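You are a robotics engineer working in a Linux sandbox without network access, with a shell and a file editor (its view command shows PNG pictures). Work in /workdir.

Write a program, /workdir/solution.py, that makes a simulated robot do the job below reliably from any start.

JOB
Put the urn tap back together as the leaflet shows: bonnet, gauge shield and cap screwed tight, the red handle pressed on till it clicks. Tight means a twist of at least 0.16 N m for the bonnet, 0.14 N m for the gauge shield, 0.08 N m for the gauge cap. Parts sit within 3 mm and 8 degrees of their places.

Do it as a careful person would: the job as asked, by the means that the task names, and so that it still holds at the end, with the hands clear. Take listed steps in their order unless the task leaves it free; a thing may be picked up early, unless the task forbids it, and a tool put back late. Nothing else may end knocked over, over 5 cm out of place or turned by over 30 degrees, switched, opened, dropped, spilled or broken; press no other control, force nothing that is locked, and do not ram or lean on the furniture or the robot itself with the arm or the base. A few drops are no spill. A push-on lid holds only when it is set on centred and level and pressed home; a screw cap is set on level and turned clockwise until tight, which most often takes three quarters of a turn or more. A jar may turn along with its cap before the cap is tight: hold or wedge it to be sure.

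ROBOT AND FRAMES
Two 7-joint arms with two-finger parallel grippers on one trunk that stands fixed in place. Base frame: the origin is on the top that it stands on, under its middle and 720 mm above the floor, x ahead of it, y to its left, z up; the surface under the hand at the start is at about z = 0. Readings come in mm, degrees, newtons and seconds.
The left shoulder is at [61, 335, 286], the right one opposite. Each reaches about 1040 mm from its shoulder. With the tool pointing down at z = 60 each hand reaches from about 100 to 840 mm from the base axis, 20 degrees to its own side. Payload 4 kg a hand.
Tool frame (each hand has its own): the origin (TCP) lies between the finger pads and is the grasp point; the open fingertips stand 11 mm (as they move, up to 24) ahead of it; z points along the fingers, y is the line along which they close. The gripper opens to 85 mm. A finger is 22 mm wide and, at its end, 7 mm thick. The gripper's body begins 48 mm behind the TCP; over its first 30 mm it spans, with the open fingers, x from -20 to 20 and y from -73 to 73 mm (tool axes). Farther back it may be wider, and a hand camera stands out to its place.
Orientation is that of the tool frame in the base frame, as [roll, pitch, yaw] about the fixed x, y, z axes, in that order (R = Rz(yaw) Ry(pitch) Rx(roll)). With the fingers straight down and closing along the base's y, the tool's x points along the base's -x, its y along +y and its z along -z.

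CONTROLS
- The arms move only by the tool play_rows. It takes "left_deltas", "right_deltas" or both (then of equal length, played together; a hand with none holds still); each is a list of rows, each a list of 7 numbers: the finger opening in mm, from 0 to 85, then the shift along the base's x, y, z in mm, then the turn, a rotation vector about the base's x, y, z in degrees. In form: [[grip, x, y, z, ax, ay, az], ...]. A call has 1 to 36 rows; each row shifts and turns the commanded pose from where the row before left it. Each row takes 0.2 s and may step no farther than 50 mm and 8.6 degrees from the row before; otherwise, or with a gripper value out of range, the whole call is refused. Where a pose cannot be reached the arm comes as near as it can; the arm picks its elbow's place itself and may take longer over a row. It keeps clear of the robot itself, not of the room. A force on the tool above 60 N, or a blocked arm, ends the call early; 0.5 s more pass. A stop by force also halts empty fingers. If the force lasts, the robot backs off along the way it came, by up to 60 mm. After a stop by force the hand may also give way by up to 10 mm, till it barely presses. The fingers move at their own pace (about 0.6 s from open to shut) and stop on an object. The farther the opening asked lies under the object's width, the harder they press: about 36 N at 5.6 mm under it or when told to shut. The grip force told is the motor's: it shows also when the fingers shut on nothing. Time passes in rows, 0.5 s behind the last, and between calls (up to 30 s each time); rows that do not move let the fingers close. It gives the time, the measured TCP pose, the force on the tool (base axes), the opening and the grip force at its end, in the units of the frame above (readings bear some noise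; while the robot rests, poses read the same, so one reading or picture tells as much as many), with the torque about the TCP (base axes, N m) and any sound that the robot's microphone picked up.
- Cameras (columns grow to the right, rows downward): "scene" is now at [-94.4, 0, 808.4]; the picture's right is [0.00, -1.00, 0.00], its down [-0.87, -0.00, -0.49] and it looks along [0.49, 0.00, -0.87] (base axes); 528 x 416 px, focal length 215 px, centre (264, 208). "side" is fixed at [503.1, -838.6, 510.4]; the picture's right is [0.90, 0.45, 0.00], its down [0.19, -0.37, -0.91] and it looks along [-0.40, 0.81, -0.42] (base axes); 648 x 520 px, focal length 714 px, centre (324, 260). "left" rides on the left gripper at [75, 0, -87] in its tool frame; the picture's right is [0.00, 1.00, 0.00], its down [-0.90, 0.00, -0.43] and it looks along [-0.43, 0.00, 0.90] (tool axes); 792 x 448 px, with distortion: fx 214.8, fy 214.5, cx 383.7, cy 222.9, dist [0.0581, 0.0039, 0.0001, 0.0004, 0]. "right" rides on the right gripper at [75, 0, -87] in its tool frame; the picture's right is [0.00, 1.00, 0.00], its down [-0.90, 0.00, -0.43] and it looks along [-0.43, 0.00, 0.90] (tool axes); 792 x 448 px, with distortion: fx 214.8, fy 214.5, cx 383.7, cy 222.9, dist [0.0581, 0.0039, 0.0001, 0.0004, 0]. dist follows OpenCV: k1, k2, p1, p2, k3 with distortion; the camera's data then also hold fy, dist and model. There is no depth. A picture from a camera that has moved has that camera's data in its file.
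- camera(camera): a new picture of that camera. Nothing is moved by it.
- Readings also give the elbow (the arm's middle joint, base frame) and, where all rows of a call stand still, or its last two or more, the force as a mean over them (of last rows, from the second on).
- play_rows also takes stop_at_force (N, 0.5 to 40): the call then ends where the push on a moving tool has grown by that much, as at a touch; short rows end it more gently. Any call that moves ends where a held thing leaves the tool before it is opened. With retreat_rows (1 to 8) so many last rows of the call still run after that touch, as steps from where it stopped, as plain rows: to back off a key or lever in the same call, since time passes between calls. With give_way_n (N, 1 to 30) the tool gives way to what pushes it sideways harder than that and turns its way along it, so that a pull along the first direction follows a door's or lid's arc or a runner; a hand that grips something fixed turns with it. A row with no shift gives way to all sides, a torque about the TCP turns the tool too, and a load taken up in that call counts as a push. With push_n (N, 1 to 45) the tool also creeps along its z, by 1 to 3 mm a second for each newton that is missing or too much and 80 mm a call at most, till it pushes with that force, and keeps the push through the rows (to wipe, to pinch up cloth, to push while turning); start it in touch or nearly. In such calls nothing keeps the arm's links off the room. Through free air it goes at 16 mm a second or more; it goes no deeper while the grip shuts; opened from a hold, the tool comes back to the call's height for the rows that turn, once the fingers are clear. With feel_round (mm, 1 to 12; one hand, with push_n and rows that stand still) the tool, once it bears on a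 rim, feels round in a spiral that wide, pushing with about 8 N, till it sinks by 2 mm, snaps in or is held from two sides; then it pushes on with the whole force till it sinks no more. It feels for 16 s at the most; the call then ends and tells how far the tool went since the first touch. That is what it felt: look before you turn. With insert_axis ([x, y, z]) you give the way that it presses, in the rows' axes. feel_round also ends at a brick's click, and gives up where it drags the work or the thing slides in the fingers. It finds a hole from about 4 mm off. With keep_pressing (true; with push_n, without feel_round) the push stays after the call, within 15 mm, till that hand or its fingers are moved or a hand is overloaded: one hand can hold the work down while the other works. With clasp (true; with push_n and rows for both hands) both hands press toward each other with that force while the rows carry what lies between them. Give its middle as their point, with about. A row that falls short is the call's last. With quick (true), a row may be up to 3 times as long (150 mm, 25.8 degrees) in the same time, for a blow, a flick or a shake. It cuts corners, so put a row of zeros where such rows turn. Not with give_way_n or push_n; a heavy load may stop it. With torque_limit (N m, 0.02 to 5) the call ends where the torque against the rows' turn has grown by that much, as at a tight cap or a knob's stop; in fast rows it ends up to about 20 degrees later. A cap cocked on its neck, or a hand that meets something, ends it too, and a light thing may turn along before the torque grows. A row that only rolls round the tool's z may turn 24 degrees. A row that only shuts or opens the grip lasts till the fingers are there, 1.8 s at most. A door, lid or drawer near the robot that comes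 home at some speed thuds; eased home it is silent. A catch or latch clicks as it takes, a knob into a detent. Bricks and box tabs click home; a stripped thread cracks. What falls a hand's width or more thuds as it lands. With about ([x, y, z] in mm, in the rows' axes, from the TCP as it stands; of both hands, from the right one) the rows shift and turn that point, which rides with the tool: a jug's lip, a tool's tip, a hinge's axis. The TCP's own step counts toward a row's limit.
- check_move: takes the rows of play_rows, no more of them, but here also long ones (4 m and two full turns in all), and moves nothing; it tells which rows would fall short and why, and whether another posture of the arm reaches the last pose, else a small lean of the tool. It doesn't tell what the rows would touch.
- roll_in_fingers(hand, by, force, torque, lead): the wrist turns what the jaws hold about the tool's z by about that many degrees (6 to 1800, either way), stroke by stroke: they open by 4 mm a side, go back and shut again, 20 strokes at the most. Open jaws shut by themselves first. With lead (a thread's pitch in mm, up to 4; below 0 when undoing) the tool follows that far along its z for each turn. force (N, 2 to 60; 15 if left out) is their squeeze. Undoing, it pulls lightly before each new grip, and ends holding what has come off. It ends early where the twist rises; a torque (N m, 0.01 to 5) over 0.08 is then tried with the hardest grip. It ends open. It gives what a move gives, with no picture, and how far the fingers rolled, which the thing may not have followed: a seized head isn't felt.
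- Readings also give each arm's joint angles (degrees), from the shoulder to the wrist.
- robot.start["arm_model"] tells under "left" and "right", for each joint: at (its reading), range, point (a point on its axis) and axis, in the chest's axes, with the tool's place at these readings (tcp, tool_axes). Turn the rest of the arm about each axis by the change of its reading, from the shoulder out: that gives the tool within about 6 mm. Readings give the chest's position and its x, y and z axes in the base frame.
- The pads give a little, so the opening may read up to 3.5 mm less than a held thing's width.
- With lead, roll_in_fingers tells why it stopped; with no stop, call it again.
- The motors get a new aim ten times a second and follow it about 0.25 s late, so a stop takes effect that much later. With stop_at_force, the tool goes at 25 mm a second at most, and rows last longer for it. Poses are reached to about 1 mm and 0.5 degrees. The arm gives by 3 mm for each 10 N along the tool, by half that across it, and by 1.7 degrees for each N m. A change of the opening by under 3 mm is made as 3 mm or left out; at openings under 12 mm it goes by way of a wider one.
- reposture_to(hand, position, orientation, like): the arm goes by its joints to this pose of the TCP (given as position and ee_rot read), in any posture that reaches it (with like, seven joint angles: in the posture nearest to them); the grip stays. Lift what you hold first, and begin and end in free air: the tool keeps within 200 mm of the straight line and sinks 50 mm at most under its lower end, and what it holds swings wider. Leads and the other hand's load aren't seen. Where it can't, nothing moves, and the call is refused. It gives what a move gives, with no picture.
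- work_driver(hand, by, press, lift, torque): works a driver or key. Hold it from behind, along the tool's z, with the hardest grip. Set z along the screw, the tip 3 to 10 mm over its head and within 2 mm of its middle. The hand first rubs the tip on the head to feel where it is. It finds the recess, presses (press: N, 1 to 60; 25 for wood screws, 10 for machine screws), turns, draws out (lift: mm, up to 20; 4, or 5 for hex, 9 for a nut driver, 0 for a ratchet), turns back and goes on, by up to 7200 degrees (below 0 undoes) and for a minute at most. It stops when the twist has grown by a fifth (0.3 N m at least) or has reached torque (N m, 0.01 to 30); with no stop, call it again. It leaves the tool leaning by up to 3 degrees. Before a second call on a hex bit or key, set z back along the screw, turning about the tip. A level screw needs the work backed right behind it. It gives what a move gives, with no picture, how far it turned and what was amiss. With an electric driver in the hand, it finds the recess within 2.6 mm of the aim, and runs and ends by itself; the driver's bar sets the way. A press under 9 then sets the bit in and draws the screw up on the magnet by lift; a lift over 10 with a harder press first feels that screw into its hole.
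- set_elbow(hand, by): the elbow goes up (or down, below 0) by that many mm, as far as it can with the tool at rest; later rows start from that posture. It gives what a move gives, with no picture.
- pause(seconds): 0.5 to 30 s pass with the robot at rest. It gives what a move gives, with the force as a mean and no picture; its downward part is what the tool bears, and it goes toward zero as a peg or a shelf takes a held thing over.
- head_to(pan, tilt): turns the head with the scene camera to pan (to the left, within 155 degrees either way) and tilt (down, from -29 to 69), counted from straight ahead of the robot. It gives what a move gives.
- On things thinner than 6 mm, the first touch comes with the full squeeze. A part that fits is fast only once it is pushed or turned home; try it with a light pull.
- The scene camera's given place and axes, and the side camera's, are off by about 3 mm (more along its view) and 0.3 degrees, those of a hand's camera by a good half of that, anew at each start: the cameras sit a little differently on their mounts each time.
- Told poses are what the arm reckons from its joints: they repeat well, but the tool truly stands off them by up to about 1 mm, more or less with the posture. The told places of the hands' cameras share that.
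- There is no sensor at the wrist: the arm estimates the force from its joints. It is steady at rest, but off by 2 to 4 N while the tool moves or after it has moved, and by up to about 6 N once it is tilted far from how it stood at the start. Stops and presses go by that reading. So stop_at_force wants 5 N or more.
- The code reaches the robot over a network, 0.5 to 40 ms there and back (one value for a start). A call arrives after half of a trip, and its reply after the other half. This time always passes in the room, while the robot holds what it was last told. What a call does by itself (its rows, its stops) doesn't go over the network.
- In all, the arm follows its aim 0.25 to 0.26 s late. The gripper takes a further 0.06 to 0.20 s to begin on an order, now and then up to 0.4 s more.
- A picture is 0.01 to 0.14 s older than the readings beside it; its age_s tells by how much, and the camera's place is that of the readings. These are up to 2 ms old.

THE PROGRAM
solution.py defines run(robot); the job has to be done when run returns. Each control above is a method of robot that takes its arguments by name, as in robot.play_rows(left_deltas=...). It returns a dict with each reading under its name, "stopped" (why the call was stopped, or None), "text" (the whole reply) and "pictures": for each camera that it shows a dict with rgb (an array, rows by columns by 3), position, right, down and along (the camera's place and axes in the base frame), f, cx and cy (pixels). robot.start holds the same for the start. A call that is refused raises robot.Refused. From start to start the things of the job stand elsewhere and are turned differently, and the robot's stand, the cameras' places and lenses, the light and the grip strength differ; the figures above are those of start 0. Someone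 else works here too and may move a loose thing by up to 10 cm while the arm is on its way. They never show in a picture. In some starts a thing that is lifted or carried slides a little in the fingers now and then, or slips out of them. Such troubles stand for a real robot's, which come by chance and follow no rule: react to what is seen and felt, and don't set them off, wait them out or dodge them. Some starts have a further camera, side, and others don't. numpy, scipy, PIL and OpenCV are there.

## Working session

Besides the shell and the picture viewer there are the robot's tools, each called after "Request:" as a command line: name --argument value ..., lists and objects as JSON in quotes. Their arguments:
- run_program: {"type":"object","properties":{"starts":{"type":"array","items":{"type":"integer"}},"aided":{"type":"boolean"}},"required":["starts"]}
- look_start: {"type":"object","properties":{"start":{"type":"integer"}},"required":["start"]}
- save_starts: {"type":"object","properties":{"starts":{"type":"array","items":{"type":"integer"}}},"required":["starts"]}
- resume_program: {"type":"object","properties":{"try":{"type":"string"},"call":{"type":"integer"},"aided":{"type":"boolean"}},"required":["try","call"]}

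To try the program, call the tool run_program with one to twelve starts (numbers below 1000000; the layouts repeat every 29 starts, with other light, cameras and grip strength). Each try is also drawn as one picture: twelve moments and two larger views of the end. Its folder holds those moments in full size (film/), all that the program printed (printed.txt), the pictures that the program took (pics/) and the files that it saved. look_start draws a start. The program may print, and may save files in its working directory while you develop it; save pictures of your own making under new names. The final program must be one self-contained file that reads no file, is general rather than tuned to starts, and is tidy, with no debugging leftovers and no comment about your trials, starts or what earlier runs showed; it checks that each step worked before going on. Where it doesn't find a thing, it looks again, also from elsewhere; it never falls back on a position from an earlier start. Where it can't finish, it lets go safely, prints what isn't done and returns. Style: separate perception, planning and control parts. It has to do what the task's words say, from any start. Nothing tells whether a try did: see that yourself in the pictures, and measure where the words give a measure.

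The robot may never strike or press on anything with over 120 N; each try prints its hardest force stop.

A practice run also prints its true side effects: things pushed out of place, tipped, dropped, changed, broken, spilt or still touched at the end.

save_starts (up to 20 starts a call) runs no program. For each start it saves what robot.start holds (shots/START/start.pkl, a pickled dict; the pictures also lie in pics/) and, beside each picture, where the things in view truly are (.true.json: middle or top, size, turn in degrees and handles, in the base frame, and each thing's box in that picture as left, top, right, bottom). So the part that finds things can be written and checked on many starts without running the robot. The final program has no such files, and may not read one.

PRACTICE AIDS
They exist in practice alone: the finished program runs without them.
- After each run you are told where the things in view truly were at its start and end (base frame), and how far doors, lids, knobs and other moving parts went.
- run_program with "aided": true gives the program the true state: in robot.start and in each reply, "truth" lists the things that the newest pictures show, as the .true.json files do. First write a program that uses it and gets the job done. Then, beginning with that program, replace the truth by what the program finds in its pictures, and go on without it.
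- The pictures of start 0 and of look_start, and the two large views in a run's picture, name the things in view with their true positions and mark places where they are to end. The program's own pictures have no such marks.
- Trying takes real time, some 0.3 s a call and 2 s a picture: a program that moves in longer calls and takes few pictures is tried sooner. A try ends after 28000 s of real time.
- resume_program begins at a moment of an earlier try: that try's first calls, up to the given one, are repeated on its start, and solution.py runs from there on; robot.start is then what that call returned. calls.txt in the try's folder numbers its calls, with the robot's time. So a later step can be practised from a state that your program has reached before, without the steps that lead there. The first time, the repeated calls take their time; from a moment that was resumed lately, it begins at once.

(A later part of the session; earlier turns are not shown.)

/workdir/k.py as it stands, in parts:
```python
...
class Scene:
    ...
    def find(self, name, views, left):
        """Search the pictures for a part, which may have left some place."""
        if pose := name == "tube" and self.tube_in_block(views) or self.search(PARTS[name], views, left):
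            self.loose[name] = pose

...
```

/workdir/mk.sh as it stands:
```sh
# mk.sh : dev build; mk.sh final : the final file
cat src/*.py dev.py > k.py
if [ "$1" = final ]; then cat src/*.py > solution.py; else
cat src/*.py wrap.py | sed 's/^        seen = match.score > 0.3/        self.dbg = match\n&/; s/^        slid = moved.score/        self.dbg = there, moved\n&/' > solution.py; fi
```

View /workdir/runs/060_start79/film.png

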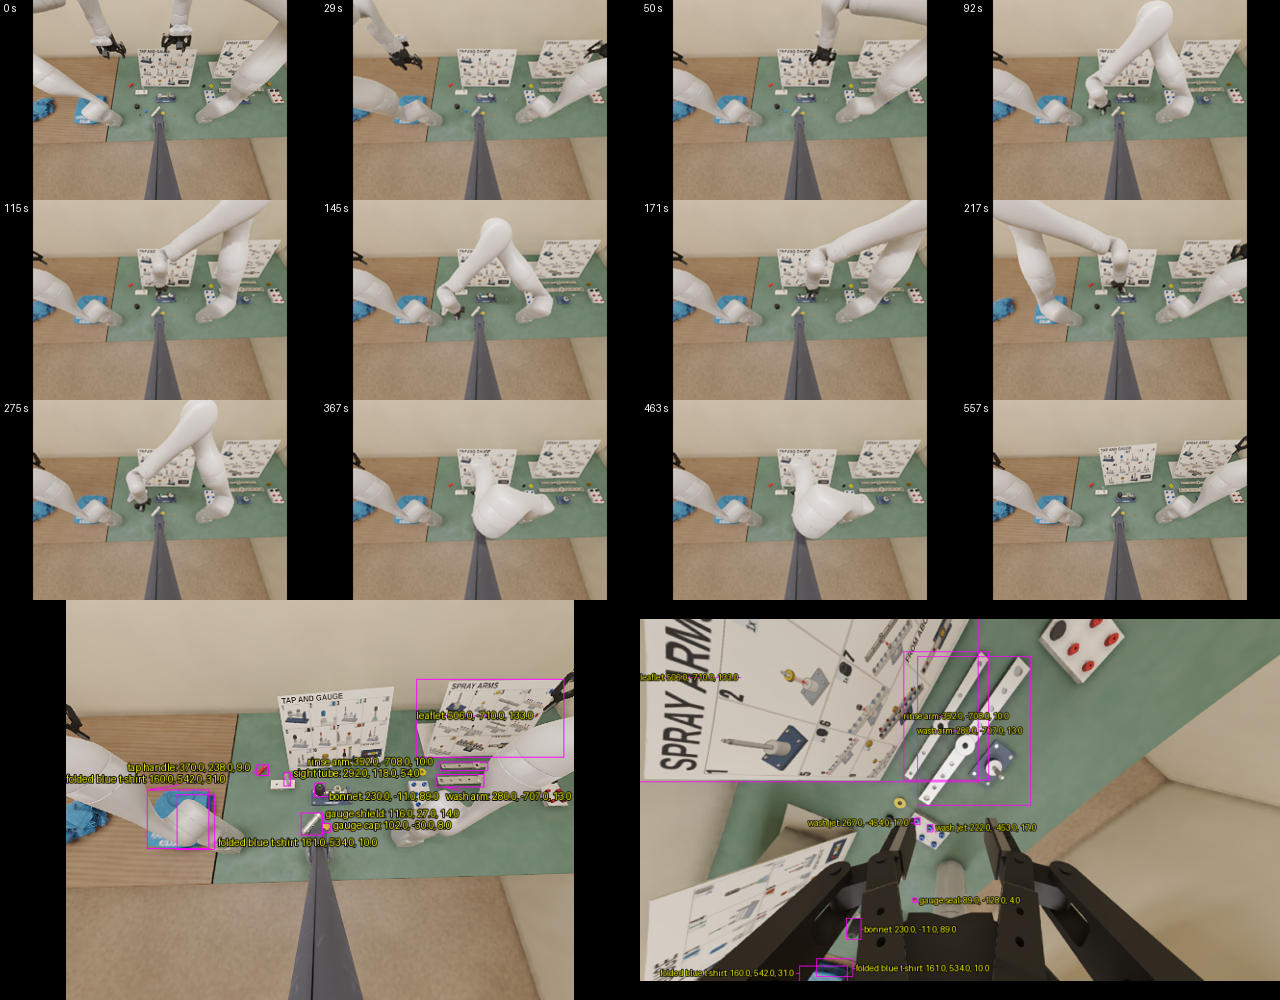

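```bash
cd /workdir && cat wrap.py; cat tr.sh; cat rec.py | head -60
```

```text
# ---------------- development wrapper (not part of the final program)
import pickle as _pk, time as _tm, traceback as _tb, threading as _th
np.set_printoptions(precision=1, suppress=True, linewidth=220)
_LONG = dict(cup='seat cup', stem='valve stem', spring='valve spring', bonnet='bonnet', handle='tap handle', seal='gauge seal',
             tube='sight tube', shield='gauge shield', cap='gauge cap')
_D = SimpleNamespace(out=None, pics=[], events=[], truth={}, n=0, t=0.0, depth=0, start=None)


def _say(*a):
    print('%3d %6.1f' % (_D.n, _D.t), *a, file=_D.out, flush=True)


class _Proxy:
    def __init__(s, robot):
        s._r, s.start, s.Refused = robot, robot.start, robot.Refused

    def __getattr__(s, name):
        def call(**k):
            _D.n += 1
            try:
                r = getattr(s._r, name)(**k)
            except s.Refused as e:
                _say('REFUSED', name, str(e)[:200])
                raise
            for t in r.get('truth') or []:
                _D.truth[t['name']] = dict(t, n=_D.n)
            if name == 'check_move':
                if 'every row is in reach' not in r['text']:
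                    _say('check_move NO', r['text'][:160].replace('\n', ' '))
                return r
            _D.t = r.get('t', _D.t)
            if name == 'camera':
                p = dict(r['pictures'][k['camera']])
                r['pictures'][k['camera']]['rgb'] = rgb = np.asarray(p['rgb'], np.uint8)
                p['rgb'] = cv2.imencode('.png', rgb)[1]
                _D.pics.append(dict(p, n=_D.n, key=rgb[::50, ::50].tobytes(), truth=r.get('truth')))
                _say('PIC', len(_D.pics) - 1, k['camera'])
                return r
            h = k.get('hand') or ('left' if 'left_deltas' in k else 'right')
            rows = k.get(h + '_deltas')
            m = __import__('re').search(r'hardest press[^:]*: *([0-9.]+)', r['text'])
            if m and m.group(1) != getattr(_D, 'hard', '0'): _D.hard = m.group(1); _say('HARDEST', _D.hard); print('ARM PRESS', _D.hard, 'at call', _D.n)
            if 'short' in r['text'] or 'reach' in r['text']: _say('TEXT', r['text'][r['text'].find('head pan'):][:400].replace('\n', ' '))
            o = {a: b for a, b in k.items() if not a.endswith('_deltas') and a not in ('hand', 'like', 'position', 'orientation')}
            f = lambda a: np.array(r[h + a])
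            _say(h[0], name[:4], (len(rows), np.sum(rows, 0)[1:4]) if rows else '', o or '', '->', f('_position'), 'F', f('_wrist_force'),
                 'w', r[h + '_width'], r[h + '_grasp_force'], 'q', np.round(f('_joint angles')).astype(int).tolist(), (r['stopped'] or '')[:90],
                 r.get('heard') or '', r.get('fingers rolled', ''))
            return r
        return call


def _pack(x):
    if isinstance(x, View):
        key = x.rgb[::50, ::50].tobytes()
        return ('view', next((i for i, p in enumerate(_D.pics) if p['key'] == key), -1), x.pose.p, x.pose.R, cv2.imencode('.png', x.covered)[1])
    if isinstance(x, Pose): return ('pose', x.p, x.R)
    if isinstance(x, Load): return ('load', x.name, _pack(x.pose), x.last_place)
    if isinstance(x, Step): return ('step', x.part)
    if isinstance(x, Kind): return ('kind', x.label)
    if isinstance(x, Match): return ('match', _pack(x.pose), x.score, x.colour)
    if isinstance(x, (list, tuple)): return [_pack(a) for a in x]
    if isinstance(x, dict): return {a: _pack(b) for a, b in x.items()}
    return x


def _desc(name, pose):
    if not pose: return 'none'
    k = PARTS[name]; t = _D.truth.get(_LONG[name])
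    s = '%s tilt %.0f yaw %.0f' % (pose.apply(k.middle), angle_between(pose.axis, Z), yaw_of(pose))
    return s + (' TRUE %s tilt %s (n%d)' % (t['centre'], t['tilt'], t['n']) if t else '')


def _trace(cls, name, report):
    inner = getattr(cls, name)
    def outer(self, *a, **k):
        state = _pack({f: getattr(self, f) for f in ('tap', 'block', 'loose', 'fitted', 'ruled_out', 'handled', 'wall')})
        args, t = _pack(a), _tm.process_time()
        _D.depth += 1
        try:
            r = inner(self, *a, **k)
        finally:
            _D.depth -= 1
        if not _D.depth:
            _D.events.append(dict(what=name, n=_D.n, state=state, args=args, result=_pack(r), truth=dict(_D.truth)))
            if name == 'survey' and self.clutter is not None:
                _D.events[-1]['maps'] = (self.free, self.clutter.clip(-100, 120).round().astype(np.int8), self.strange)
            _say('E%d' % (len(_D.events) - 1), name.upper(), '%.1fs' % (_tm.process_time() - t), report(self, r, *a))
        return r
    setattr(cls, name, outer)


_trace(Scene, 'survey', lambda s, r, *a: 'wall %s tap %s block %s\n' % (s.wall, s.tap and (s.tap.p, round(yaw_of(s.tap), 1)), s.block and s.block.p)
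       + '\n'.join('      %s %s' % (n, _desc(n, s.loose.get(n))) for n in PARTS if n not in s.fitted))
_trace(Scene, 'sight', lambda s, r, n, *a: n + ' ' + _desc(n, s.loose.get(n)))
_trace(Scene, 'sight_load', lambda s, r, load, v, tool, *a: '%s slid %s %.2f %.2f held %s ax %s | %s' % (load.name, r, s.dbg[0].score, s.dbg[1].score, load.pose.p, load.pose.axis * 57.3, _desc(load.name, tool @ load.pose)))
_trace(Scene, 'sight_target', lambda s, r, *a: 'meets %s rests %s tap %s' % (*r, s.tap.p))
for _n in ('sight_fitted',):
    if hasattr(Scene, _n):
        _trace(Scene, _n, lambda s, r, step, *a: '%s %s | %s' % (step.part, r, _desc(step.part, s.fitted.get(step.part) or s.loose.get(step.part))))
_mit = Scene.match_in_tap
def _mit2(s, n, g, *a):
    o = _mit(s, n, g, *a); r = s.dbg; _say('MATCH score %.2f col %.2f off %s | %s' % (r.score, r.colour, r.pose.p - g.p, _desc(n, r.pose))); return o
Scene.match_in_tap = _mit2


def _mark(name, report=lambda *a: ''):
    inner = getattr(Assembler, name)
    def outer(self, *a, **k):
        _say('>>', name, report(*a, **k))
        try:
            return inner(self, *a, **k)
        except Trouble as e:
            _say('!! TROUBLE in', name, e)
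            raise
    setattr(Assembler, name, outer)


_mark('assemble', lambda step, *a: '=================== ' + step.part)
_mark('take', lambda n, p, *a: '%s cost %.1f lean %.0f' % (p.hand, p.cost, angle_between(p.poses[3].axis, -Z)))
for _n in ('take_back', 'set_down', 'lower', 'inspect', 'recover', 'survey'):
    _mark(_n, lambda *a, **k: '')
_run = run


def run(robot):
    _D.out = open('trace.txt', 'w')
    for t in robot.start.get('truth') or []:
        _D.truth[t['name']] = dict(t, n=0)
    try:
        _run(_Proxy(robot))
    except BaseException:
        _say(_tb.format_exc())
        print(_tb.format_exc()[-600:])
    finally:
        print('calls', _D.n, 't', _D.t, 'cpu %.0f' % _tm.process_time())
        for i in range(0, len(_D.pics), 50): _pk.dump(_D.pics[i:i + 50], open('recpics%03d.pkl' % i, 'wb'))
        _pk.dump(dict(events=_D.events, start={k: v for k, v in robot.start.items() if k != 'pictures'}), open('rec.pkl', 'wb'))
#!/bin/sh
# tr.sh run start : events only
f=$(ls -d runs/$(printf %03d ${1#0})_start${2:-*})/trace.txt
grep -E "TROUBLE|SIGHT|MATCH|>>|REFUSED|check_move|roll|stopped|thud|snap|push_n|SURVEY" $f | cut -c1-${3:-190}
from k import *
class Rec:
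    def __init__(s,run,start=None):
        d=glob.glob(f'runs/{int(run):03d}_start{"*" if start is None else start}')[0]; s.dir=d
        s.__dict__.update(pickle.load(open(d+'/rec.pkl','rb')))
        if 'pics' not in s.__dict__: s.pics=sum((pickle.load(open(f,'rb')) for f in sorted(glob.glob(d+'/recpics*.pkl'))),[])
        if 'arm_model' not in s.start: s.start=pickle.load(open(glob.glob('runs/034_start'+d.split('start')[1])[0]+'/rec.pkl','rb'))['start']
        st=s.start; chest=Pose(np.array(st["chest position"],float),Rotation.from_matrix(np.array(st["chest axes"],float).T).as_matrix())
        s.A={h:ArmModel(st['arm_model'][h],chest) for h in HANDS}; s.views={}
    def pic(s,i):
        p=dict(s.pics[i]); p['rgb']=cv2.imdecode(p['rgb'],1); return p
    def un(s,x):
        if isinstance(x,tuple):
            if x[0]=='view':
                if x[1] not in s.views: s.views[x[1]]=View(s.pic(x[1]))
                v=copy(s.views[x[1]]); v.pose=Pose(x[2],x[3]); v.covered=cv2.imdecode(x[4],0); v.index=x[1]; return v
            if x[0]=='pose': return Pose(x[1],x[2])
            if x[0]=='load': return Load(x[1],s.un(x[2]),*x[3:])
            if x[0]=='step': return step_of(x[1])
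            if x[0]=='kind': return next(k for k in [TAP,BLOCK,*PARTS.values()] if k.label==x[1])
            if x[0]=='match': return Match(s.un(x[1]),x[2],0,x[3])
        if isinstance(x,list): return [s.un(a) for a in x]
        if isinstance(x,dict): return {a:s.un(b) for a,b in x.items()}
        return x
    def event(s,i):
        e=s.events[i]; sc=Scene([s.A[h].foot for h in HANDS]); sc.__dict__.update(s.un(e['state']))
        for o in s.events[:i+1]:
            if 'maps' in o:
                sc.free,sc.clutter=o['maps'][0],o['maps'][1].astype(float)
                if o is not e and len(o['maps'])>2: sc.strange=o['maps'][2]
        if e['what']!='survey': sc.wall=sc.wall or 700
        return sc,s.un(e['args']),e
def edgepts(shape,pose,v):
    p,_=shape.edges(pose.local(v.pose.p)); return pose.apply(p)
def truepose(name,e):
    t=e['truth'].get(PARTS[name].label); return t and np.array(t['centre'])
```

```bash
cd /workdir && sh mk.sh && grep -c dbg solution.py
```

```text
4
```

Request:
run_program --starts '[79,81,82,83,85]' --aided true

```text
start 79: the program ran to its end; ended at 1347 s after 765 calls; force stops 0; side effects: none; picture: runs/061_start79/film.png
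truly, at the start (base frame, mm): seat cup middle [126.0, 103.0, 11.0], turned 56.0 degrees; valve stem middle [95.0, 149.0, 26.0], turned -137.0 degrees; valve spring middle [212.0, -227.0, 8.0], turned -175.0 degrees; gauge seal middle [89.0, -128.0, 4.0], turned -31.0 degrees; sight tube middle [292.0, 118.0, 54.0], turned -91.0 degrees; bonnet middle [167.0, 175.0, 21.0], turned -121.0 degrees; tap handle middle [370.0, 238.0, 9.0], turned -138.0 degrees; gauge shield middle [116.0, 27.0, 14.0], turned 138.0 degrees; gauge cap middle [102.0, -30.0, 8.0], turned 136.0 degrees; leaflet middle [442.0, -70.0, 133.0], turned -93.0 degrees; draining block middle [292.0, 143.0, 9.0], turned -91.0 degrees
truly, at the end (base frame, mm): seat cup middle [230.0, -11.0, 69.0], turned 24.0 degrees; valve stem middle [230.0, -11.0, 92.0], turned -168.0 degrees; valve spring middle [230.0, -10.0, 92.0], turned -163.0 degrees; gauge seal middle [230.0, -80.0, 70.0], turned 1.0 degrees; sight tube middle [229.0, -80.0, 124.0], turned -91.0 degrees; bonnet middle [230.0, -11.0, 85.0], turned -150.0 degrees; tap handle middle [230.0, -11.0, 132.0], turned -91.0 degrees; gauge shield middle [229.0, -79.0, 130.0], turned -68.0 degrees; gauge cap middle [229.0, -79.0, 180.0], turned -179.0 degrees; leaflet middle [506.0, -710.0, 133.0], turned -91.0 degrees; wash arm middle [280.0, -707.0, 13.0], turned -91.0 degrees; rinse arm middle [352.0, -708.0, 10.0], turned -91.0 degrees; folded blue t-shirt middle [160.0, 542.0, 31.0], turned -89.0 degrees; folded blue t-shirt middle [161.0, 534.0, 10.0], turned -92.0 degrees; thrust washer middle [335.0, -468.0, 3.0], turned -91.0 degrees; wash jet middle [222.0, -453.0, 17.0], turned -91.0 degrees
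gauge cap: it could not be got into a good grip
calls 765 t 1347.2 cpu 110

start 81: the program ran to its end; ended at 1278 s after 726 calls; force stops 0; side effects: none; picture: runs/061_start81/film.png
truly, at the start (base frame, mm): seat cup middle [85.0, -194.0, 11.0], turned 152.0 degrees; valve stem middle [127.0, -38.0, 26.0], turned -127.0 degrees; valve spring middle [219.0, -217.0, 8.0], turned -6.0 degrees; gauge seal middle [195.0, -184.0, 4.0], turned 112.0 degrees; sight tube middle [260.0, 152.0, 54.0], turned -83.0 degrees; bonnet middle [120.0, -110.0, 21.0], turned -90.0 degrees; tap handle middle [57.0, 185.0, 9.0], turned -43.0 degrees; gauge shield middle [98.0, 89.0, 14.0], turned -69.0 degrees; gauge cap middle [271.0, -284.0, 8.0], turned -2.0 degrees; leaflet middle [453.0, -62.0, 133.0], turned -91.0 degrees; spacer bush middle [335.0, -403.0, 8.0], turned -91.0 degrees; wash jet middle [267.0, -410.0, 17.0], turned -91.0 degrees; thrust washer middle [335.0, -468.0, 3.0], turned -91.0 degrees; wash jet middle [267.0, -454.0, 17.0], turned -91.0 degrees; wash jet middle [222.0, -409.0, 17.0], turned -91.0 degrees; wash jet middle [222.0, -453.0, 17.0], turned -91.0 degrees
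truly, at the end (base frame, mm): seat cup middle [231.0, -12.0, 69.0], turned 135.0 degrees; valve stem middle [230.0, -12.0, 92.0], turned -143.0 degrees; valve spring middle [230.0, -11.0, 92.0], turned -7.0 degrees; gauge seal middle [229.0, -80.0, 70.0], turned 154.0 degrees; sight tube middle [229.0, -80.0, 124.0], turned -82.0 degrees; bonnet middle [230.0, -12.0, 85.0], turned -59.0 degrees; tap handle middle [230.0, -12.0, 132.0], turned 90.0 degrees; gauge shield middle [229.0, -80.0, 130.0], turned 67.0 degrees; gauge cap middle [229.0, -80.0, 180.0], turned 16.0 degrees; leaflet middle [505.0, -710.0, 133.0], turned -91.0 degrees; wash arm middle [280.0, -707.0, 13.0], turned -91.0 degrees; rinse arm middle [352.0, -708.0, 10.0], turned -91.0 degrees; folded blue t-shirt middle [160.0, 542.0, 31.0], turned -89.0 degrees; folded blue t-shirt middle [161.0, 534.0, 10.0], turned -92.0 degrees; wash jet middle [267.0, -454.0, 17.0], turned -91.0 degrees; thrust washer middle [335.0, -468.0, 3.0], turned -91.0 degrees
gauge shield: it has slipped out of the fingers
calls 726 t 1278.3 cpu 107

start 82: the program ran to its end; ended at 1912 s after 965 calls; force stops 0; side effects: none; picture: runs/061_start82/film.png
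truly, at the start (base frame, mm): seat cup middle [132.0, -18.0, 11.0], turned 145.0 degrees; valve stem middle [39.0, 246.0, 26.0], turned 163.0 degrees; valve spring middle [131.0, 40.0, 8.0], turned -137.0 degrees; gauge seal middle [66.0, -25.0, 4.0], turned -141.0 degrees; sight tube middle [191.0, 346.0, 54.0], turned -77.0 degrees; bonnet middle [-13.0, 210.0, 21.0], turned 166.0 degrees; tap handle middle [306.0, 489.0, 9.0], turned 15.0 degrees; gauge shield middle [-6.0, 434.0, 14.0], turned -93.0 degrees; gauge cap middle [197.0, -50.0, 8.0], turned 136.0 degrees; leaflet middle [383.0, 139.0, 133.0], turned -91.0 degrees; spacer bush middle [265.0, -191.0, 8.0], turned -91.0 degrees; draining block middle [185.0, 370.0, 9.0], turned -77.0 degrees; wash jet middle [197.0, -198.0, 17.0], turned -91.0 degrees; wash jet middle [152.0, -197.0, 17.0], turned -91.0 degrees; thrust washer middle [264.0, -256.0, 3.0], turned -91.0 degrees; wash jet middle [196.0, -242.0, 17.0], turned -91.0 degrees
truly, at the end (base frame, mm): seat cup middle [159.0, 201.0, 69.0], turned 70.0 degrees; valve stem middle [159.0, 201.0, 92.0], turned 118.0 degrees; valve spring middle [160.0, 202.0, 92.0], turned -137.0 degrees; gauge seal middle [159.0, 132.0, 70.0], turned 113.0 degrees; sight tube middle [158.0, 133.0, 124.0], turned -33.0 degrees; bonnet middle [159.0, 201.0, 85.0], turned 120.0 degrees; tap handle middle [159.0, 201.0, 132.0], turned 89.0 degrees; gauge shield middle [159.0, 133.0, 130.0], turned 72.0 degrees; gauge cap middle [159.0, 133.0, 180.0], turned 165.0 degrees; leaflet middle [435.0, -498.0, 133.0], turned -91.0 degrees; clean-out stopper middle [190.0, -792.0, 17.0], turned -91.0 degrees; rinse arm middle [281.0, -496.0, 10.0], turned -91.0 degrees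; nozzle block middle [145.0, -769.0, 8.0], turned -91.0 degrees; folded blue t-shirt middle [89.0, 754.0, 31.0], turned -89.0 degrees; wash arm middle [209.0, -495.0, 13.0], turned -91.0 degrees; folded blue t-shirt middle [90.0, 746.0, 10.0], turned -92.0 degrees
gauge seal: it could not be got into a good grip
gauge seal: it could not be got into a good grip
gauge seal: there is no place to put it down
calls 965 t 1911.5 cpu 183

start 83: the program ran to its end; ended at 1098 s after 599 calls; force stops 0; side effects: none; picture: runs/061_start83/film.png
truly, at the start (base frame, mm): seat cup middle [148.0, -108.0, 11.0], turned 139.0 degrees; valve stem middle [372.0, 216.0, 26.0], turned -170.0 degrees; valve spring middle [87.0, -64.0, 8.0], turned 99.0 degrees; gauge seal middle [387.0, -356.0, 4.0], turned -162.0 degrees; sight tube middle [229.0, 73.0, 54.0], turned -106.0 degrees; bonnet middle [121.0, 166.0, 21.0], turned -19.0 degrees; tap handle middle [204.0, 206.0, 9.0], turned 131.0 degrees; gauge shield middle [42.0, 212.0, 14.0], turned 35.0 degrees; gauge cap middle [99.0, -168.0, 8.0], turned -90.0 degrees; leaflet middle [453.0, -59.0, 133.0], turned -91.0 degrees; draining block middle [236.0, 97.0, 9.0], turned -106.0 degrees; spacer bush middle [335.0, -403.0, 8.0], turned -91.0 degrees; wash jet middle [267.0, -410.0, 17.0], turned -91.0 degrees; wash jet middle [222.0, -409.0, 17.0], turned -91.0 degrees; wash jet middle [267.0, -454.0, 17.0], turned -91.0 degrees; thrust washer middle [335.0, -468.0, 3.0], turned -91.0 degrees
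truly, at the end (base frame, mm): seat cup middle [231.0, -12.0, 69.0], turned 106.0 degrees; valve stem middle [230.0, -12.0, 92.0], turned 144.0 degrees; valve spring middle [231.0, -12.0, 92.0], turned 173.0 degrees; gauge seal middle [229.0, -79.0, 70.0], turned -108.0 degrees; sight tube middle [230.0, -79.0, 124.0], turned -107.0 degrees; bonnet middle [230.0, -12.0, 85.0], turned -46.0 degrees; tap handle middle [230.0, -12.0, 132.0], turned -91.0 degrees; gauge shield middle [229.0, -80.0, 130.0], turned 131.0 degrees; gauge cap middle [229.0, -80.0, 180.0], turned -103.0 degrees; leaflet middle [505.0, -710.0, 133.0], turned -91.0 degrees; wash arm middle [280.0, -707.0, 13.0], turned -91.0 degrees; rinse arm middle [352.0, -708.0, 10.0], turned -91.0 degrees; folded blue t-shirt middle [160.0, 542.0, 31.0], turned -89.0 degrees; folded blue t-shirt middle [161.0, 534.0, 10.0], turned -92.0 degrees; wash jet middle [267.0, -454.0, 17.0], turned -91.0 degrees; thrust washer middle [335.0, -468.0, 3.0], turned -91.0 degrees
calls 599 t 1097.8 cpu 80

start 85: the program ran to its end; ended at 1304 s after 737 calls; force stops 0; side effects: none; picture: runs/061_start85/film.png
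truly, at the start (base frame, mm): seat cup middle [83.0, -217.0, 11.0], turned -13.0 degrees; valve stem middle [198.0, 184.0, 26.0], turned 14.0 degrees; valve spring middle [197.0, -146.0, 8.0], turned 160.0 degrees; gauge seal middle [100.0, 6.0, 4.0], turned -39.0 degrees; sight tube middle [241.0, 224.0, 54.0], turned -79.0 degrees; bonnet middle [146.0, -71.0, 21.0], turned 52.0 degrees; tap handle middle [34.0, 142.0, 9.0], turned 9.0 degrees; gauge shield middle [352.0, 313.0, 14.0], turned -47.0 degrees; gauge cap middle [147.0, 86.0, 8.0], turned -41.0 degrees; leaflet middle [453.0, 12.0, 133.0], turned -91.0 degrees; spacer bush middle [336.0, -332.0, 8.0], turned -91.0 degrees; wash jet middle [267.0, -339.0, 17.0], turned -91.0 degrees; thrust washer middle [335.0, -397.0, 3.0], turned -91.0 degrees; wash jet middle [222.0, -339.0, 17.0], turned -91.0 degrees; wash jet middle [267.0, -383.0, 17.0], turned -91.0 degrees; jet block middle [222.0, -361.0, 8.0], turned -91.0 degrees
truly, at the end (base frame, mm): seat cup middle [230.0, 59.0, 69.0], turned -75.0 degrees; valve stem middle [230.0, 59.0, 92.0], turned 29.0 degrees; valve spring middle [231.0, 60.0, 92.0], turned 173.0 degrees; gauge seal middle [229.0, -8.0, 70.0], turned 123.0 degrees; sight tube middle [229.0, -9.0, 124.0], turned -95.0 degrees; bonnet middle [230.0, 59.0, 85.0], turned 22.0 degrees; tap handle middle [230.0, 59.0, 132.0], turned 90.0 degrees; gauge shield middle [229.0, -9.0, 130.0], turned -16.0 degrees; gauge cap middle [229.0, -9.0, 180.0], turned -105.0 degrees; leaflet middle [506.0, -639.0, 133.0], turned -91.0 degrees; wash arm middle [280.0, -636.0, 13.0], turned -91.0 degrees; rinse arm middle [352.0, -637.0, 10.0], turned -91.0 degrees; folded blue t-shirt middle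 [160.0, 613.0, 31.0], turned -89.0 degrees; folded blue t-shirt middle [161.0, 604.0, 10.0], turned -92.0 degrees; clean-out stopper middle [260.0, -933.0, 17.0], turned -91.0 degrees; nozzle block middle [216.0, -911.0, 8.0], turned -91.0 degrees
calls 737 t 1304.3 cpu 96
```

```bash
cd /workdir && sh mk.sh final && md5sum solution.py && awk '/=== bonnet/,/=== handle/' runs/061_start79/trace.txt | cut -c1-210
```

```text
044d9b891fba03639237b3c1512f513b  solution.py
187  249.0 >> assemble =================== bonnet
189  251.3 l play (4, array([ 0. ,  0. , 54.1]))  -> [194.6  53.4 230.7] F [-0.6 -1.1  0. ] w 24.8 0.1 q [21, 10, -48, 115, 8, 59, -12]   
190  257.6 l play (29, array([106.6, 620.7,   0. ]))  -> [300.3 675.2 230.1] F [-0.6  0.3 -0.2] w 24.8 0.0 q [-54, 20, 3, 98, -2, 63, 2]   
191  259.7 l play (8, array([  0.,   0., 100.]))  -> [300.4 674.4 330. ] F [ 0.2 -1.8  0.2] w 24.8 0.1 q [-53, 15, 4, 84, -2, 80, 2]   
192  260.9 r play (1, array([0., 0., 0.]))  -> [ 301.  -673.7  330.1] F [-1.9  1.3 -2.7] w 54.8 0.0 q [-55, 15, 1, 84, 0, 80, 0]   
194  268.7 r play (36, array([-152.9,  775.5,    0. ]))  -> [147.6 101.3 329.7] F [-1.4  0.7  0.8] w 54.8 0.0 q [47, 25, -50, 79, 19, 84, -20]   
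195  272.8 r play (17, array([   0. ,    0. , -239.4]))  -> [148.1 101.7  90.7] F [-2.1  1.1  1.9] w 54.8 0.0 q [53, 40, -39, 104, 33, 48, -33]   
195  272.8 >> take right cost 0.7 lean 0
196  272.8 PIC 30 right
196  272.8 E23 SIGHT 0.3s bonnet [166.4 174.2  20.6] tilt 0 yaw 0 TRUE [167.0, 175.0, 21.0] tilt 0 (n196)
197  275.0 r play (7, array([ 18.2,  72.6, -15.1]))  -> [166.6 173.4  75.7] F [-3.5  1.   1.4] w 54.8 0.0 q [56, 49, -38, 89, 35, 54, -30]   
198  275.0 PIC 31 right
198  275.0 E24 SIGHT 0.8s bonnet [166.5 174.2  20.4] tilt 0 yaw 0 TRUE [167.0, 175.0, 21.0] tilt 0 (n198)
199  276.5 r play (1, array([ 0.1,  0. , -0.2]))  -> [166.6 173.5  75.9] F [-3.6  1.1  1.4] w 54.8 0.0 q [56, 49, -38, 89, 35, 54, -30]   
200  280.1 r play (15, array([  0.,   0., -45.])) {'stop_at_force': 6.0} -> [166.1 174.3  30.1] F [-1.7 -0.4  1.8] w 54.8 0.0 q [58, 53, -35, 91, 37, 49, -32]   
201  281.0 r play (1, array([0., 0., 0.]))  -> [166.1 174.3  30.1] F [-1.8 -0.3  2. ] w 39.6 35.2 q [58, 53, -35, 91, 37, 49, -32]   
202  282.3 r play (4, array([0., 0., 0.]))  -> [166.1 174.3  30.1] F [-1.9 -0.4  2. ] w 39.6 35.7 q [58, 53, -35, 91, 37, 49, -32]   
203  283.0 r play (1, array([0., 0., 4.]))  -> [166.2 173.5  34.9] F [-2.3 -0.6 -0.9] w 39.6 35.3 q [58, 52, -35, 91, 37, 49, -32]   
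204  284.3 r play (4, array([ 0.,  0., 45.]))  -> [166.8 174.   80.1] F [-1.2  2.9 -2.5] w 39.6 35.0 q [56, 48, -37, 89, 34, 55, -30]   
206  286.9 r play (9, array([ 11.9, -17.5, 100. ]))  -> [178.5 156.6 179.5] F [-1.4  1.9  0.3] w 39.6 35.1 q [51, 40, -43, 85, 28, 66, -24]   
207  289.1 r play (8, array([  14.5, -233.1,    0. ]))  -> [193.2 -76.5 179.7] F [-2.1  0.3 -0.2] w 39.6 35.1 q [20, 13, -49, 124, 13, 48, -18]   
208  290.0 r play (2, array([ 0. ,  0. , -1.5]))  -> [193.2 -76.5 178.5] F [-2.6  0.3 -0.1] w 39.6 34.8 q [20, 13, -49, 124, 14, 48, -18]   
208  290.0 >> lower 
209  290.0 PIC 32 right
209  290.0 E25 SIGHT_LOAD 0.1s bonnet slid False 0.71 0.72 held [-0.  -0.  30.4] ax [ -0.    0.  -57.3] | [193.2 -76.5 168.8] tilt 0 yaw -15 TRUE [194.0, -76.0, 169.0] tilt 0 (n209)
210  292.1 r play (7, array([38.2, 64.6,  0. ]))  -> [231.4 -12.1 178. ] F [-4.1  0.2  0.2] w 39.6 35.0 q [28, 23, -44, 112, 20, 53, -23]   
211  292.1 PIC 33 right
211  292.1 E26 SIGHT_LOAD 0.2s bonnet slid False 0.71 0.73 held [-0.  -0.  30.4] ax [ -0.    0.  -57.3] | [231.4 -12.2 168.3] tilt 0 yaw -15 TRUE [231.0, -12.0, 168.0] tilt 0 (n211)
211  292.1 E27 SIGHT_TARGET 0.3s meets [231.3 -12.3  80.2] rests [229.9 -11.9  69.2] tap [230.  -12.   -0.3]
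212  293.2 r play (1, array([-0.3, -0.1,  0. ]))  -> [231.3 -12.  178. ] F [-4.1  0.2  0.2] w 39.6 34.7 q [28, 23, -44, 112, 20, 53, -23]   
213  295.8 r play (10, array([ -0.2,  -0.2, -55.9]))  -> [229.8 -12.5 121.8] F [ 0.1  1.4 -0.5] w 39.6 34.4 q [33, 28, -39, 117, 26, 43, -29]   
214  296.5 r play (1, array([ 0.8,  0.2, -1.2])) {'stop_at_force': 6.0} -> [231.4 -12.4 120.7] F [-0.2  2.1 -0.1] w 39.6 34.6 q [33, 28, -39, 117, 26, 43, -29]   
215  297.2 r play (1, array([ 0. ,  0. , -1.6])) {'stop_at_force': 6.0} -> [231.4 -12.3 119. ] F [-0.4  1.7 -0.1] w 39.6 34.5 q [33, 29, -39, 117, 27, 43, -29]   
216  297.9 r play (1, array([ 0. ,  0. , -1.4])) {'stop_at_force': 6.0} -> [231.6 -12.1 117.9] F [-0.3  1.1  0.3] w 39.6 35.3 q [33, 29, -39, 117, 27, 43, -29]   
217  298.6 r play (1, array([-0.3, -0.1, -1.8])) {'stop_at_force': 6.0} -> [231.4 -12.3 115.7] F [-0.8  1.4  0.1] w 39.6 34.9 q [34, 29, -38, 118, 27, 42, -29]   
218  299.3 r play (1, array([ 0. ,  0. , -1.1])) {'stop_at_force': 6.0} -> [231.4 -12.4 114.5] F [-1.   1.2 -0.1] w 39.6 35.2 q [34, 29, -38, 118, 27, 42, -30]   
219  300.0 r play (1, array([-0.2,  0.1, -1.4])) {'stop_at_force': 6.0} -> [230.  -12.3 113.2] F [-0.2  1.1  0.2] w 39.6 34.7 q [34, 29, -38, 118, 27, 42, -30]   
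220  300.9 r play (2, array([1.1, 0.1, 8.9]))  -> [231.5 -11.7 122.5] F [-1.7  0.1 -1.9] w 39.6 35.3 q [33, 28, -39, 117, 26, 44, -29]   
221  301.7 r play (1, array([-0.3, -0.3, -1.9])) {'stop_at_force': 6.0} -> [231.5 -11.9 120.8] F [-1.6  0.2  0. ] w 39.6 34.6 q [33, 28, -39, 117, 26, 43, -29]   
222  302.4 r play (1, array([-0.2, -0.2, -1.7])) {'stop_at_force': 6.0} -> [231.7 -12.6 119.2] F [-1.9  1.8  0.5] w 39.6 34.9 q [33, 28, -39, 117, 27, 43, -29]   
223  303.1 r play (1, array([-0.3,  0.2, -1.6])) {'stop_at_force': 6.0} -> [230.5 -12.4 117.3] F [-1.8  1.1  0.8] w 39.6 35.2 q [34, 29, -38, 117, 27, 43, -29]   
224  303.8 r play (1, array([ 0.4,  0.1, -1.2])) {'stop_at_force': 6.0} -> [231.7 -12.5 115.8] F [-2.6  0.5  1.4] w 39.6 35.2 q [34, 29, -38, 118, 27, 42, -29]   
225  304.5 r play (1, array([-0.3,  0.2, -1.2])) {'stop_at_force': 6.0} -> [231.8 -11.5 114.6] F [-2.8  0.6  1.8] w 39.6 35.2 q [34, 29, -38, 117, 27, 42, -29]   
226  305.2 r play (1, array([-0.4, -0.4, -1.5])) {'stop_at_force': 6.0} -> [230.5 -13.  113.6] F [-1.9  0.6  1.4] w 39.6 35.3 q [34, 29, -38, 118, 27, 42, -30]   
227  306.1 r play (2, array([0.6, 0.8, 8.5]))  -> [231.5 -11.5 122.2] F [-2.7 -0.5 -0.5] w 39.6 35.1 q [33, 28, -39, 117, 26, 44, -29]   
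228  306.9 r play (1, array([-0.3, -0.4, -1.6])) {'stop_at_force': 6.0} -> [231.  -12.2 120. ] F [-2.3 -0.2  0.1] w 39.6 35.1 q [33, 28, -39, 117, 26, 43, -29]   
229  307.6 r play (1, array([ 0. ,  0. , -0.9])) {'stop_at_force': 6.0} -> [231.2 -12.5 118.9] F [-2.5 -0.3  0.4] w 39.6 34.7 q [33, 28, -39, 117, 26, 43, -29]   
230  308.3 r play (1, array([ 0. ,  0. , -1.3])) {'stop_at_force': 6.0} -> [231.2 -11.4 117.7] F [-2.8  0.4  0.4] w 39.6 35.2 q [34, 29, -38, 117, 27, 43, -29]   
231  309.0 r play (1, array([ 0. , -0.5, -1.6])) {'stop_at_force': 6.0} -> [231.  -12.6 116.6] F [-2.7  1.7  0.6] w 39.6 35.1 q [34, 29, -38, 118, 27, 42, -29]   
232  309.7 r play (1, array([ 0.1,  0.2, -2. ])) {'stop_at_force': 6.0} -> [230.9 -12.7 114.2] F [-2.5  0.9  1.7] w 39.6 34.7 q [34, 29, -38, 118, 27, 42, -29]   
233  310.4 r play (1, array([ 0.1,  0.3, -1.1])) {'stop_at_force': 6.0} -> [230.9 -11.4 113. ] F [-2.8 -0.2  2.2] w 39.6 34.9 q [34, 29, -38, 118, 27, 42, -30]   
234  311.3 r play (2, array([ 0.2, -0.8,  9.1]))  -> [231.5 -12.5 122.7] F [-2.4  1.4 -0.3] w 39.6 35.0 q [33, 28, -39, 117, 26, 43, -28]   
235  312.1 r play (1, array([-0.3,  0.2, -2.1])) {'stop_at_force': 6.0} -> [231.5 -12.3 120.4] F [-1.6  0.7  0.8] w 39.6 34.8 q [33, 28, -39, 117, 26, 43, -28]   
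236  312.8 r play (1, array([-0.2,  0. , -1.3])) {'stop_at_force': 6.0} -> [231.5 -12.5 119.2] F [-1.8  0.2  0.8] w 39.6 34.8 q [33, 28, -38, 117, 26, 43, -29]   
237  313.5 r play (1, array([-0.2,  0.2, -1.6])) {'stop_at_force': 6.0} -> [231.1 -12.3 117.7] F [-1.9  0.5  0.1] w 39.6 34.4 q [34, 29, -38, 117, 27, 43, -29]   
238  314.2 r play (1, array([ 0. ,  0. , -1.6])) {'stop_at_force': 6.0} -> [230.4 -12.2 116. ] F [-1.5  0.7 -1. ] w 39.6 34.6 q [34, 29, -38, 118, 27, 42, -29]   
239  314.9 r play (1, array([ 0.4,  0. , -1.4])) {'stop_at_force': 6.0} -> [231.  -12.5 114.4] F [-2.1  0.2 -0.6] w 39.6 34.6 q [34, 29, -38, 118, 27, 42, -29]   
240  315.6 r play (1, array([ 0. ,  0. , -1.3])) {'stop_at_force': 6.0} -> [230.8 -12.4 113.2] F [-1.7  0.2 -0.4] w 39.6 34.8 q [34, 29, -38, 118, 27, 42, -29]   
241  317.5 r play (7, array([ 0. ,  0. , -6.5])) {'stop_at_force': 6.0} -> [231.  -13.  106.7] F [-2.7  1.5  1.6] w 39.6 35.2 q [35, 30, -37, 118, 28, 41, -30]   
242  318.5 r play (2, array([-1.3,  1.2, -3.6])) {'stop_at_force': 6.0} -> [230.  -11.2 102.4] F [-1.6  0.1  2.4] w 39.6 34.5 q [35, 30, -37, 118, 28, 40, -31]   
243  319.6 r play (2, array([ 0. ,  0. , -4.8])) {'stop_at_force': 6.0} -> [230.3 -11.3 101.9] F [-2.7 -2.3 -0.2] w 39.6 34.9 q [35, 30, -36, 118, 28, 40, -31] stopped in row 2 (right hand): the force on the to
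244  325.4 r play (3, array([0., 0., 0.])) {'push_n': 10, 'feel_round': 3} -> [229.4 -11.4 100.6] F [ 0.3  0.  -0.5] w 39.6 34.8 q [36, 30, -36, 119, 29, 39, -32] stopped in row 3 (right hand): it sank and bear
245  326.4 r play (1, array([ 0.,  0., -3.])) {'stop_at_force': 6.0} -> [229.4 -11.5 100.4] F [-0.1  0.5 -0.1] w 39.6 35.3 q [36, 30, -36, 119, 29, 39, -32] stopped in row 1 (right hand): the force on the tool 
246  326.4 PIC 34 right
246  326.4 E28 SIGHT_LOAD 0.1s bonnet slid False 0.65 0.66 held [-0.  -0.  30.4] ax [ -0.    0.  -57.3] | [229.5 -11.5  90.7] tilt 1 yaw -16 TRUE [230.0, -11.0, 91.0] tilt 1 (n246)
247  361.6 r roll  {'by': 400, 'force': 30, 'torque': 0.3, 'lead': 2} -> [230.4 -11.3  98.2] F [-2.1 -0.3  0. ] w 58.8 0.2 q [60, 26, -4, 120, 5, 35, -48]   400.0
248  396.1 r roll  {'by': 400, 'force': 30, 'torque': 0.3, 'lead': 2} -> [230.9 -11.4  97. ] F [ 0.3 -0.7  0.5] w 58.8 0.1 q [69, 26, 8, 120, -4, 35, -80]   400.0
249  427.4 r roll  {'by': 400, 'force': 30, 'torque': 0.3, 'lead': 2} -> [229.7 -10.8  95.5] F [-0.8  0.5  0. ] w 58.8 0.0 q [84, 28, 28, 120, -18, 37, -122] the twist at the wrist rose to the torque asked for 
250  439.6 r roll  {'by': 400, 'force': 30, 'torque': 0.3, 'lead': 2} -> [229.7 -10.5  95.6] F [-1.5 -0.2  1.1] w 59.6 0.0 q [84, 28, 28, 120, -18, 37, -121] the twist at the wrist rose to the torque asked for 
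251  441.5 r play (7, array([ 0.,  0., 57.]))  -> [229.7 -10.8 152.6] F [-1.6  0.5 -3.5] w 59.6 0.1 q [87, 21, 31, 116, -13, 47, -126]   
251  441.5 >> inspect 
252  443.0 r play (1, array([0., 0., 0.]))  -> [229.7 -10.7 152.6] F [-1.8  0.4 -3.6] w 52.8 0.1 q [87, 21, 31, 116, -13, 47, -126]   
254  443.8 r play (1, array([ 0.2, -1.5,  0. ]))  -> [229.9 -12.5 152.3] F [-0.8  1.5 -0.4] w 52.8 0.0 q [85, 20, 30, 117, -14, 46, -122]   
255  444.9 r play (3, array([ 0. ,  0. , 23.7]))  -> [229.9 -12.5 176.8] F [-1.7 -1.8 -1.9] w 52.8 0.1 q [86, 18, 31, 115, -11, 50, -124]   
256  444.9 PIC 35 right
257  446.8 r play (7, array([-18.6,  72.7,   0. ]))  -> [210.9  60.8 176.4] F [-2.1 -1.6  1.1] w 52.8 0.0 q [90, 24, 29, 104, -14, 55, -130]   
258  446.8 PIC 36 right
258  446.8 MATCH score 0.69 col 0.82 off [0.5 1.2 0.4] | [230.2 -10.8  85.1] tilt 0 yaw -91 TRUE [230.0, -11.0, 85.0] tilt 0 (n258)
258  446.8 E29 SIGHT_FITTED 0.2s bonnet True | [229.9 -12.   84.7] tilt 0 yaw -91 TRUE [230.0, -11.0, 85.0] tilt 0 (n258)
258  446.8 >> assemble =================== handle
```

```bash
cd /workdir && sed -n 170,210p runs/060_start79/calls.txt | tr '\n' ';'; ls runs/060_start79/pics | grep png | tail -12; ls runs/060_start79/film
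```

```text
170 232.7 s play_rows;171 233.4 s play_rows;172 234.1 s play_rows;173 235.0 s play_rows;174 235.8 s play_rows;175 236.5 s play_rows;176 237.2 s play_rows;177 237.9 s play_rows;178 238.6 s play_rows;179 239.3 s play_rows;180 241.2 s play_rows;181 243.8 s play_rows;182 243.8 s camera;183 244.8 s play_rows;184 246.3 s play_rows;185 246.7 s check_move;186 247.8 s play_rows;187 247.8 s camera;188 249.7 s play_rows;189 249.7 s camera;190 250.7 s check_move;191 252.0 s play_rows;192 259.1 s play_rows;193 261.9 s play_rows;194 263.1 s play_rows;195 263.2 s check_move;196 270.9 s play_rows;197 274.8 s play_rows;198 274.8 s camera;199 277.0 s play_rows;200 277.0 s camera;201 278.5 s play_rows;202 282.2 s play_rows;203 283.4 s play_rows;204 284.7 s play_rows;205 285.4 s play_rows;206 286.7 s play_rows;207 287.0 s check_move;208 289.3 s play_rows;209 291.6 s play_rows;210 292.5 s play_rows;159_left.png
161_left.png
173_left.png
176_left.png
210_left.png
215_left.png
217_left.png
228_right.png
230_right.png
242_right.png
244_right.png
260_right.png
00_0s.png
01_29s.png
02_50s.png
03_92s.png
04_115s.png
05_145s.png
06_171s.png
07_217s.png
08_275s.png
09_367s.png
10_463s.png
11_557s.png
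```

```bash
cd /workdir && cat > solution.py <<'EOF'
def run(robot):
    def show(tag, r):
        print(tag, r["t"], r["right_position"], r["right_ee_rot"], r["right_joint angles"], "elbow", r["right_elbow"], "F", r["right_wrist_force"], "w", r["right_width"], "|", r.get("stopped"), "|", r.get("text", "")[r.get("text", "").find("head pan"):][:500].replace("\n", " "))
    show("start", robot.start)
    for i in range(2):
        show("roll", robot.roll_in_fingers(hand="right", by=400, force=30, torque=0.3, lead=2))
    r = robot.check_move(right_deltas=[[58, 0, 0, 40, 0, 0, 0]]); print(r["text"][:600])
    show("up", robot.play_rows(right_deltas=[[58, 0, 0, 9, 0, 0, 0]] * 3))
    for by in (60,):
        try: show("elbow", robot.set_elbow(hand="right", by=by))
        except robot.Refused as e: print("refused", e)
    r = robot.check_move(right_deltas=[[58, 0, 0, 40, 0, 0, 0]]); print(r["text"][:600])
EOF
```

```text
(no output)
```

Request:
resume_program --try "060_start79" --call 227

```text
start 79: the program ran to its end; ended at 428 s after 6 calls; force stops 0; side effects: none; picture: runs/062_start79/film.png
truly, at the start (base frame, mm): seat cup middle [126.0, 103.0, 11.0], turned 56.0 degrees; valve stem middle [95.0, 149.0, 26.0], turned -137.0 degrees; valve spring middle [212.0, -227.0, 8.0], turned -175.0 degrees; gauge seal middle [89.0, -128.0, 4.0], turned -31.0 degrees; sight tube middle [292.0, 118.0, 54.0], turned -91.0 degrees; bonnet middle [167.0, 175.0, 21.0], turned -121.0 degrees; tap handle middle [370.0, 238.0, 9.0], turned -138.0 degrees; gauge shield middle [116.0, 27.0, 14.0], turned 138.0 degrees; gauge cap middle [102.0, -30.0, 8.0], turned 136.0 degrees; leaflet middle [442.0, -70.0, 133.0], turned -93.0 degrees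; draining block middle [292.0, 143.0, 9.0], turned -91.0 degrees
truly, at the end (base frame, mm): seat cup middle [231.0, -12.0, 69.0], turned 25.0 degrees; valve stem middle [231.0, -12.0, 92.0], turned -168.0 degrees; valve spring middle [231.0, -12.0, 92.0], turned -163.0 degrees; gauge seal middle [89.0, -128.0, 4.0], turned -31.0 degrees; sight tube middle [292.0, 118.0, 54.0], turned -91.0 degrees; bonnet middle [230.0, -11.0, 86.0], turned 148.0 degrees; tap handle middle [370.0, 238.0, 9.0], turned -138.0 degrees; gauge shield middle [116.0, 27.0, 14.0], turned 138.0 degrees; gauge cap middle [102.0, -30.0, 8.0], turned 136.0 degrees; draining block middle [292.0, 143.0, 9.0], turned -91.0 degrees; leaflet middle [442.0, -70.0, 133.0], turned -93.0 degrees; folded blue t-shirt middle [160.0, 542.0, 31.0], turned -89.0 degrees; folded blue t-shirt middle [161.0, 534.0, 10.0], turned -92.0 degrees; spacer bush middle [336.0, -403.0, 8.0], turned -91.0 degrees; jet block middle [222.0, -431.0, 8.0], turned -91.0 degrees
start 324.4 [229.4, -12.6, 100.2] [-179.8, -2.1, 58.5] [35.4, 29.0, -35.3, 120.8, 28.7, 36.1, -31.9] elbow [228.1, -218.7, 654.7] F [-2.7, 3.4, 1.0] w 39.6 | None | n
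roll 381.4 [229.7, -12.0, 99.5] [179.3, 1.0, -156.3] [106.8, 38.6, 66.1, 122.3, -48.5, 50.1, -167.5] elbow [-8.0, -72.1, 611.1] F [-2.9, -0.5, 1.2] w 58.8 | None | head pan, tilt: [-2.5, 67.9] fingers rolled: 400.0 strokes: 8
roll 426.5 [230.2, -12.0, 98.2] [-178.6, -0.6, -16.2] [75.7, 25.2, 18.2, 121.6, -13.6, 33.6, -64.1] elbow [109.9, -156.1, 666.0] F [-1.1, 0.6, -0.9] w 58.8 | None | head pan, tilt: [-2.5, 67.9] fingers rolled: 400.0 strokes: 4
every row is in reach
up 427.6 [229.9, -12.1, 124.6] [-178.6, -0.6, -16.2] [77.1, 21.8, 19.7, 119.9, -11.3, 38.5, -66.1] elbow [101.0, -176.9, 675.9] F [-1.8, -0.1, -2.9] w 58.8 | None | head pan, tilt: [-2.5, 67.9]
elbow 428.5 [230.0, -12.1, 125.0] [-178.6, -0.5, -16.2] [77.1, 21.8, 19.8, 119.8, -11.3, 38.6, -66.2] elbow [101.0, -176.9, 675.9] F [-1.9, -0.1, -2.7] w 58.8 | None | head pan, tilt: [-2.5, 67.9]
every row is in reach
```

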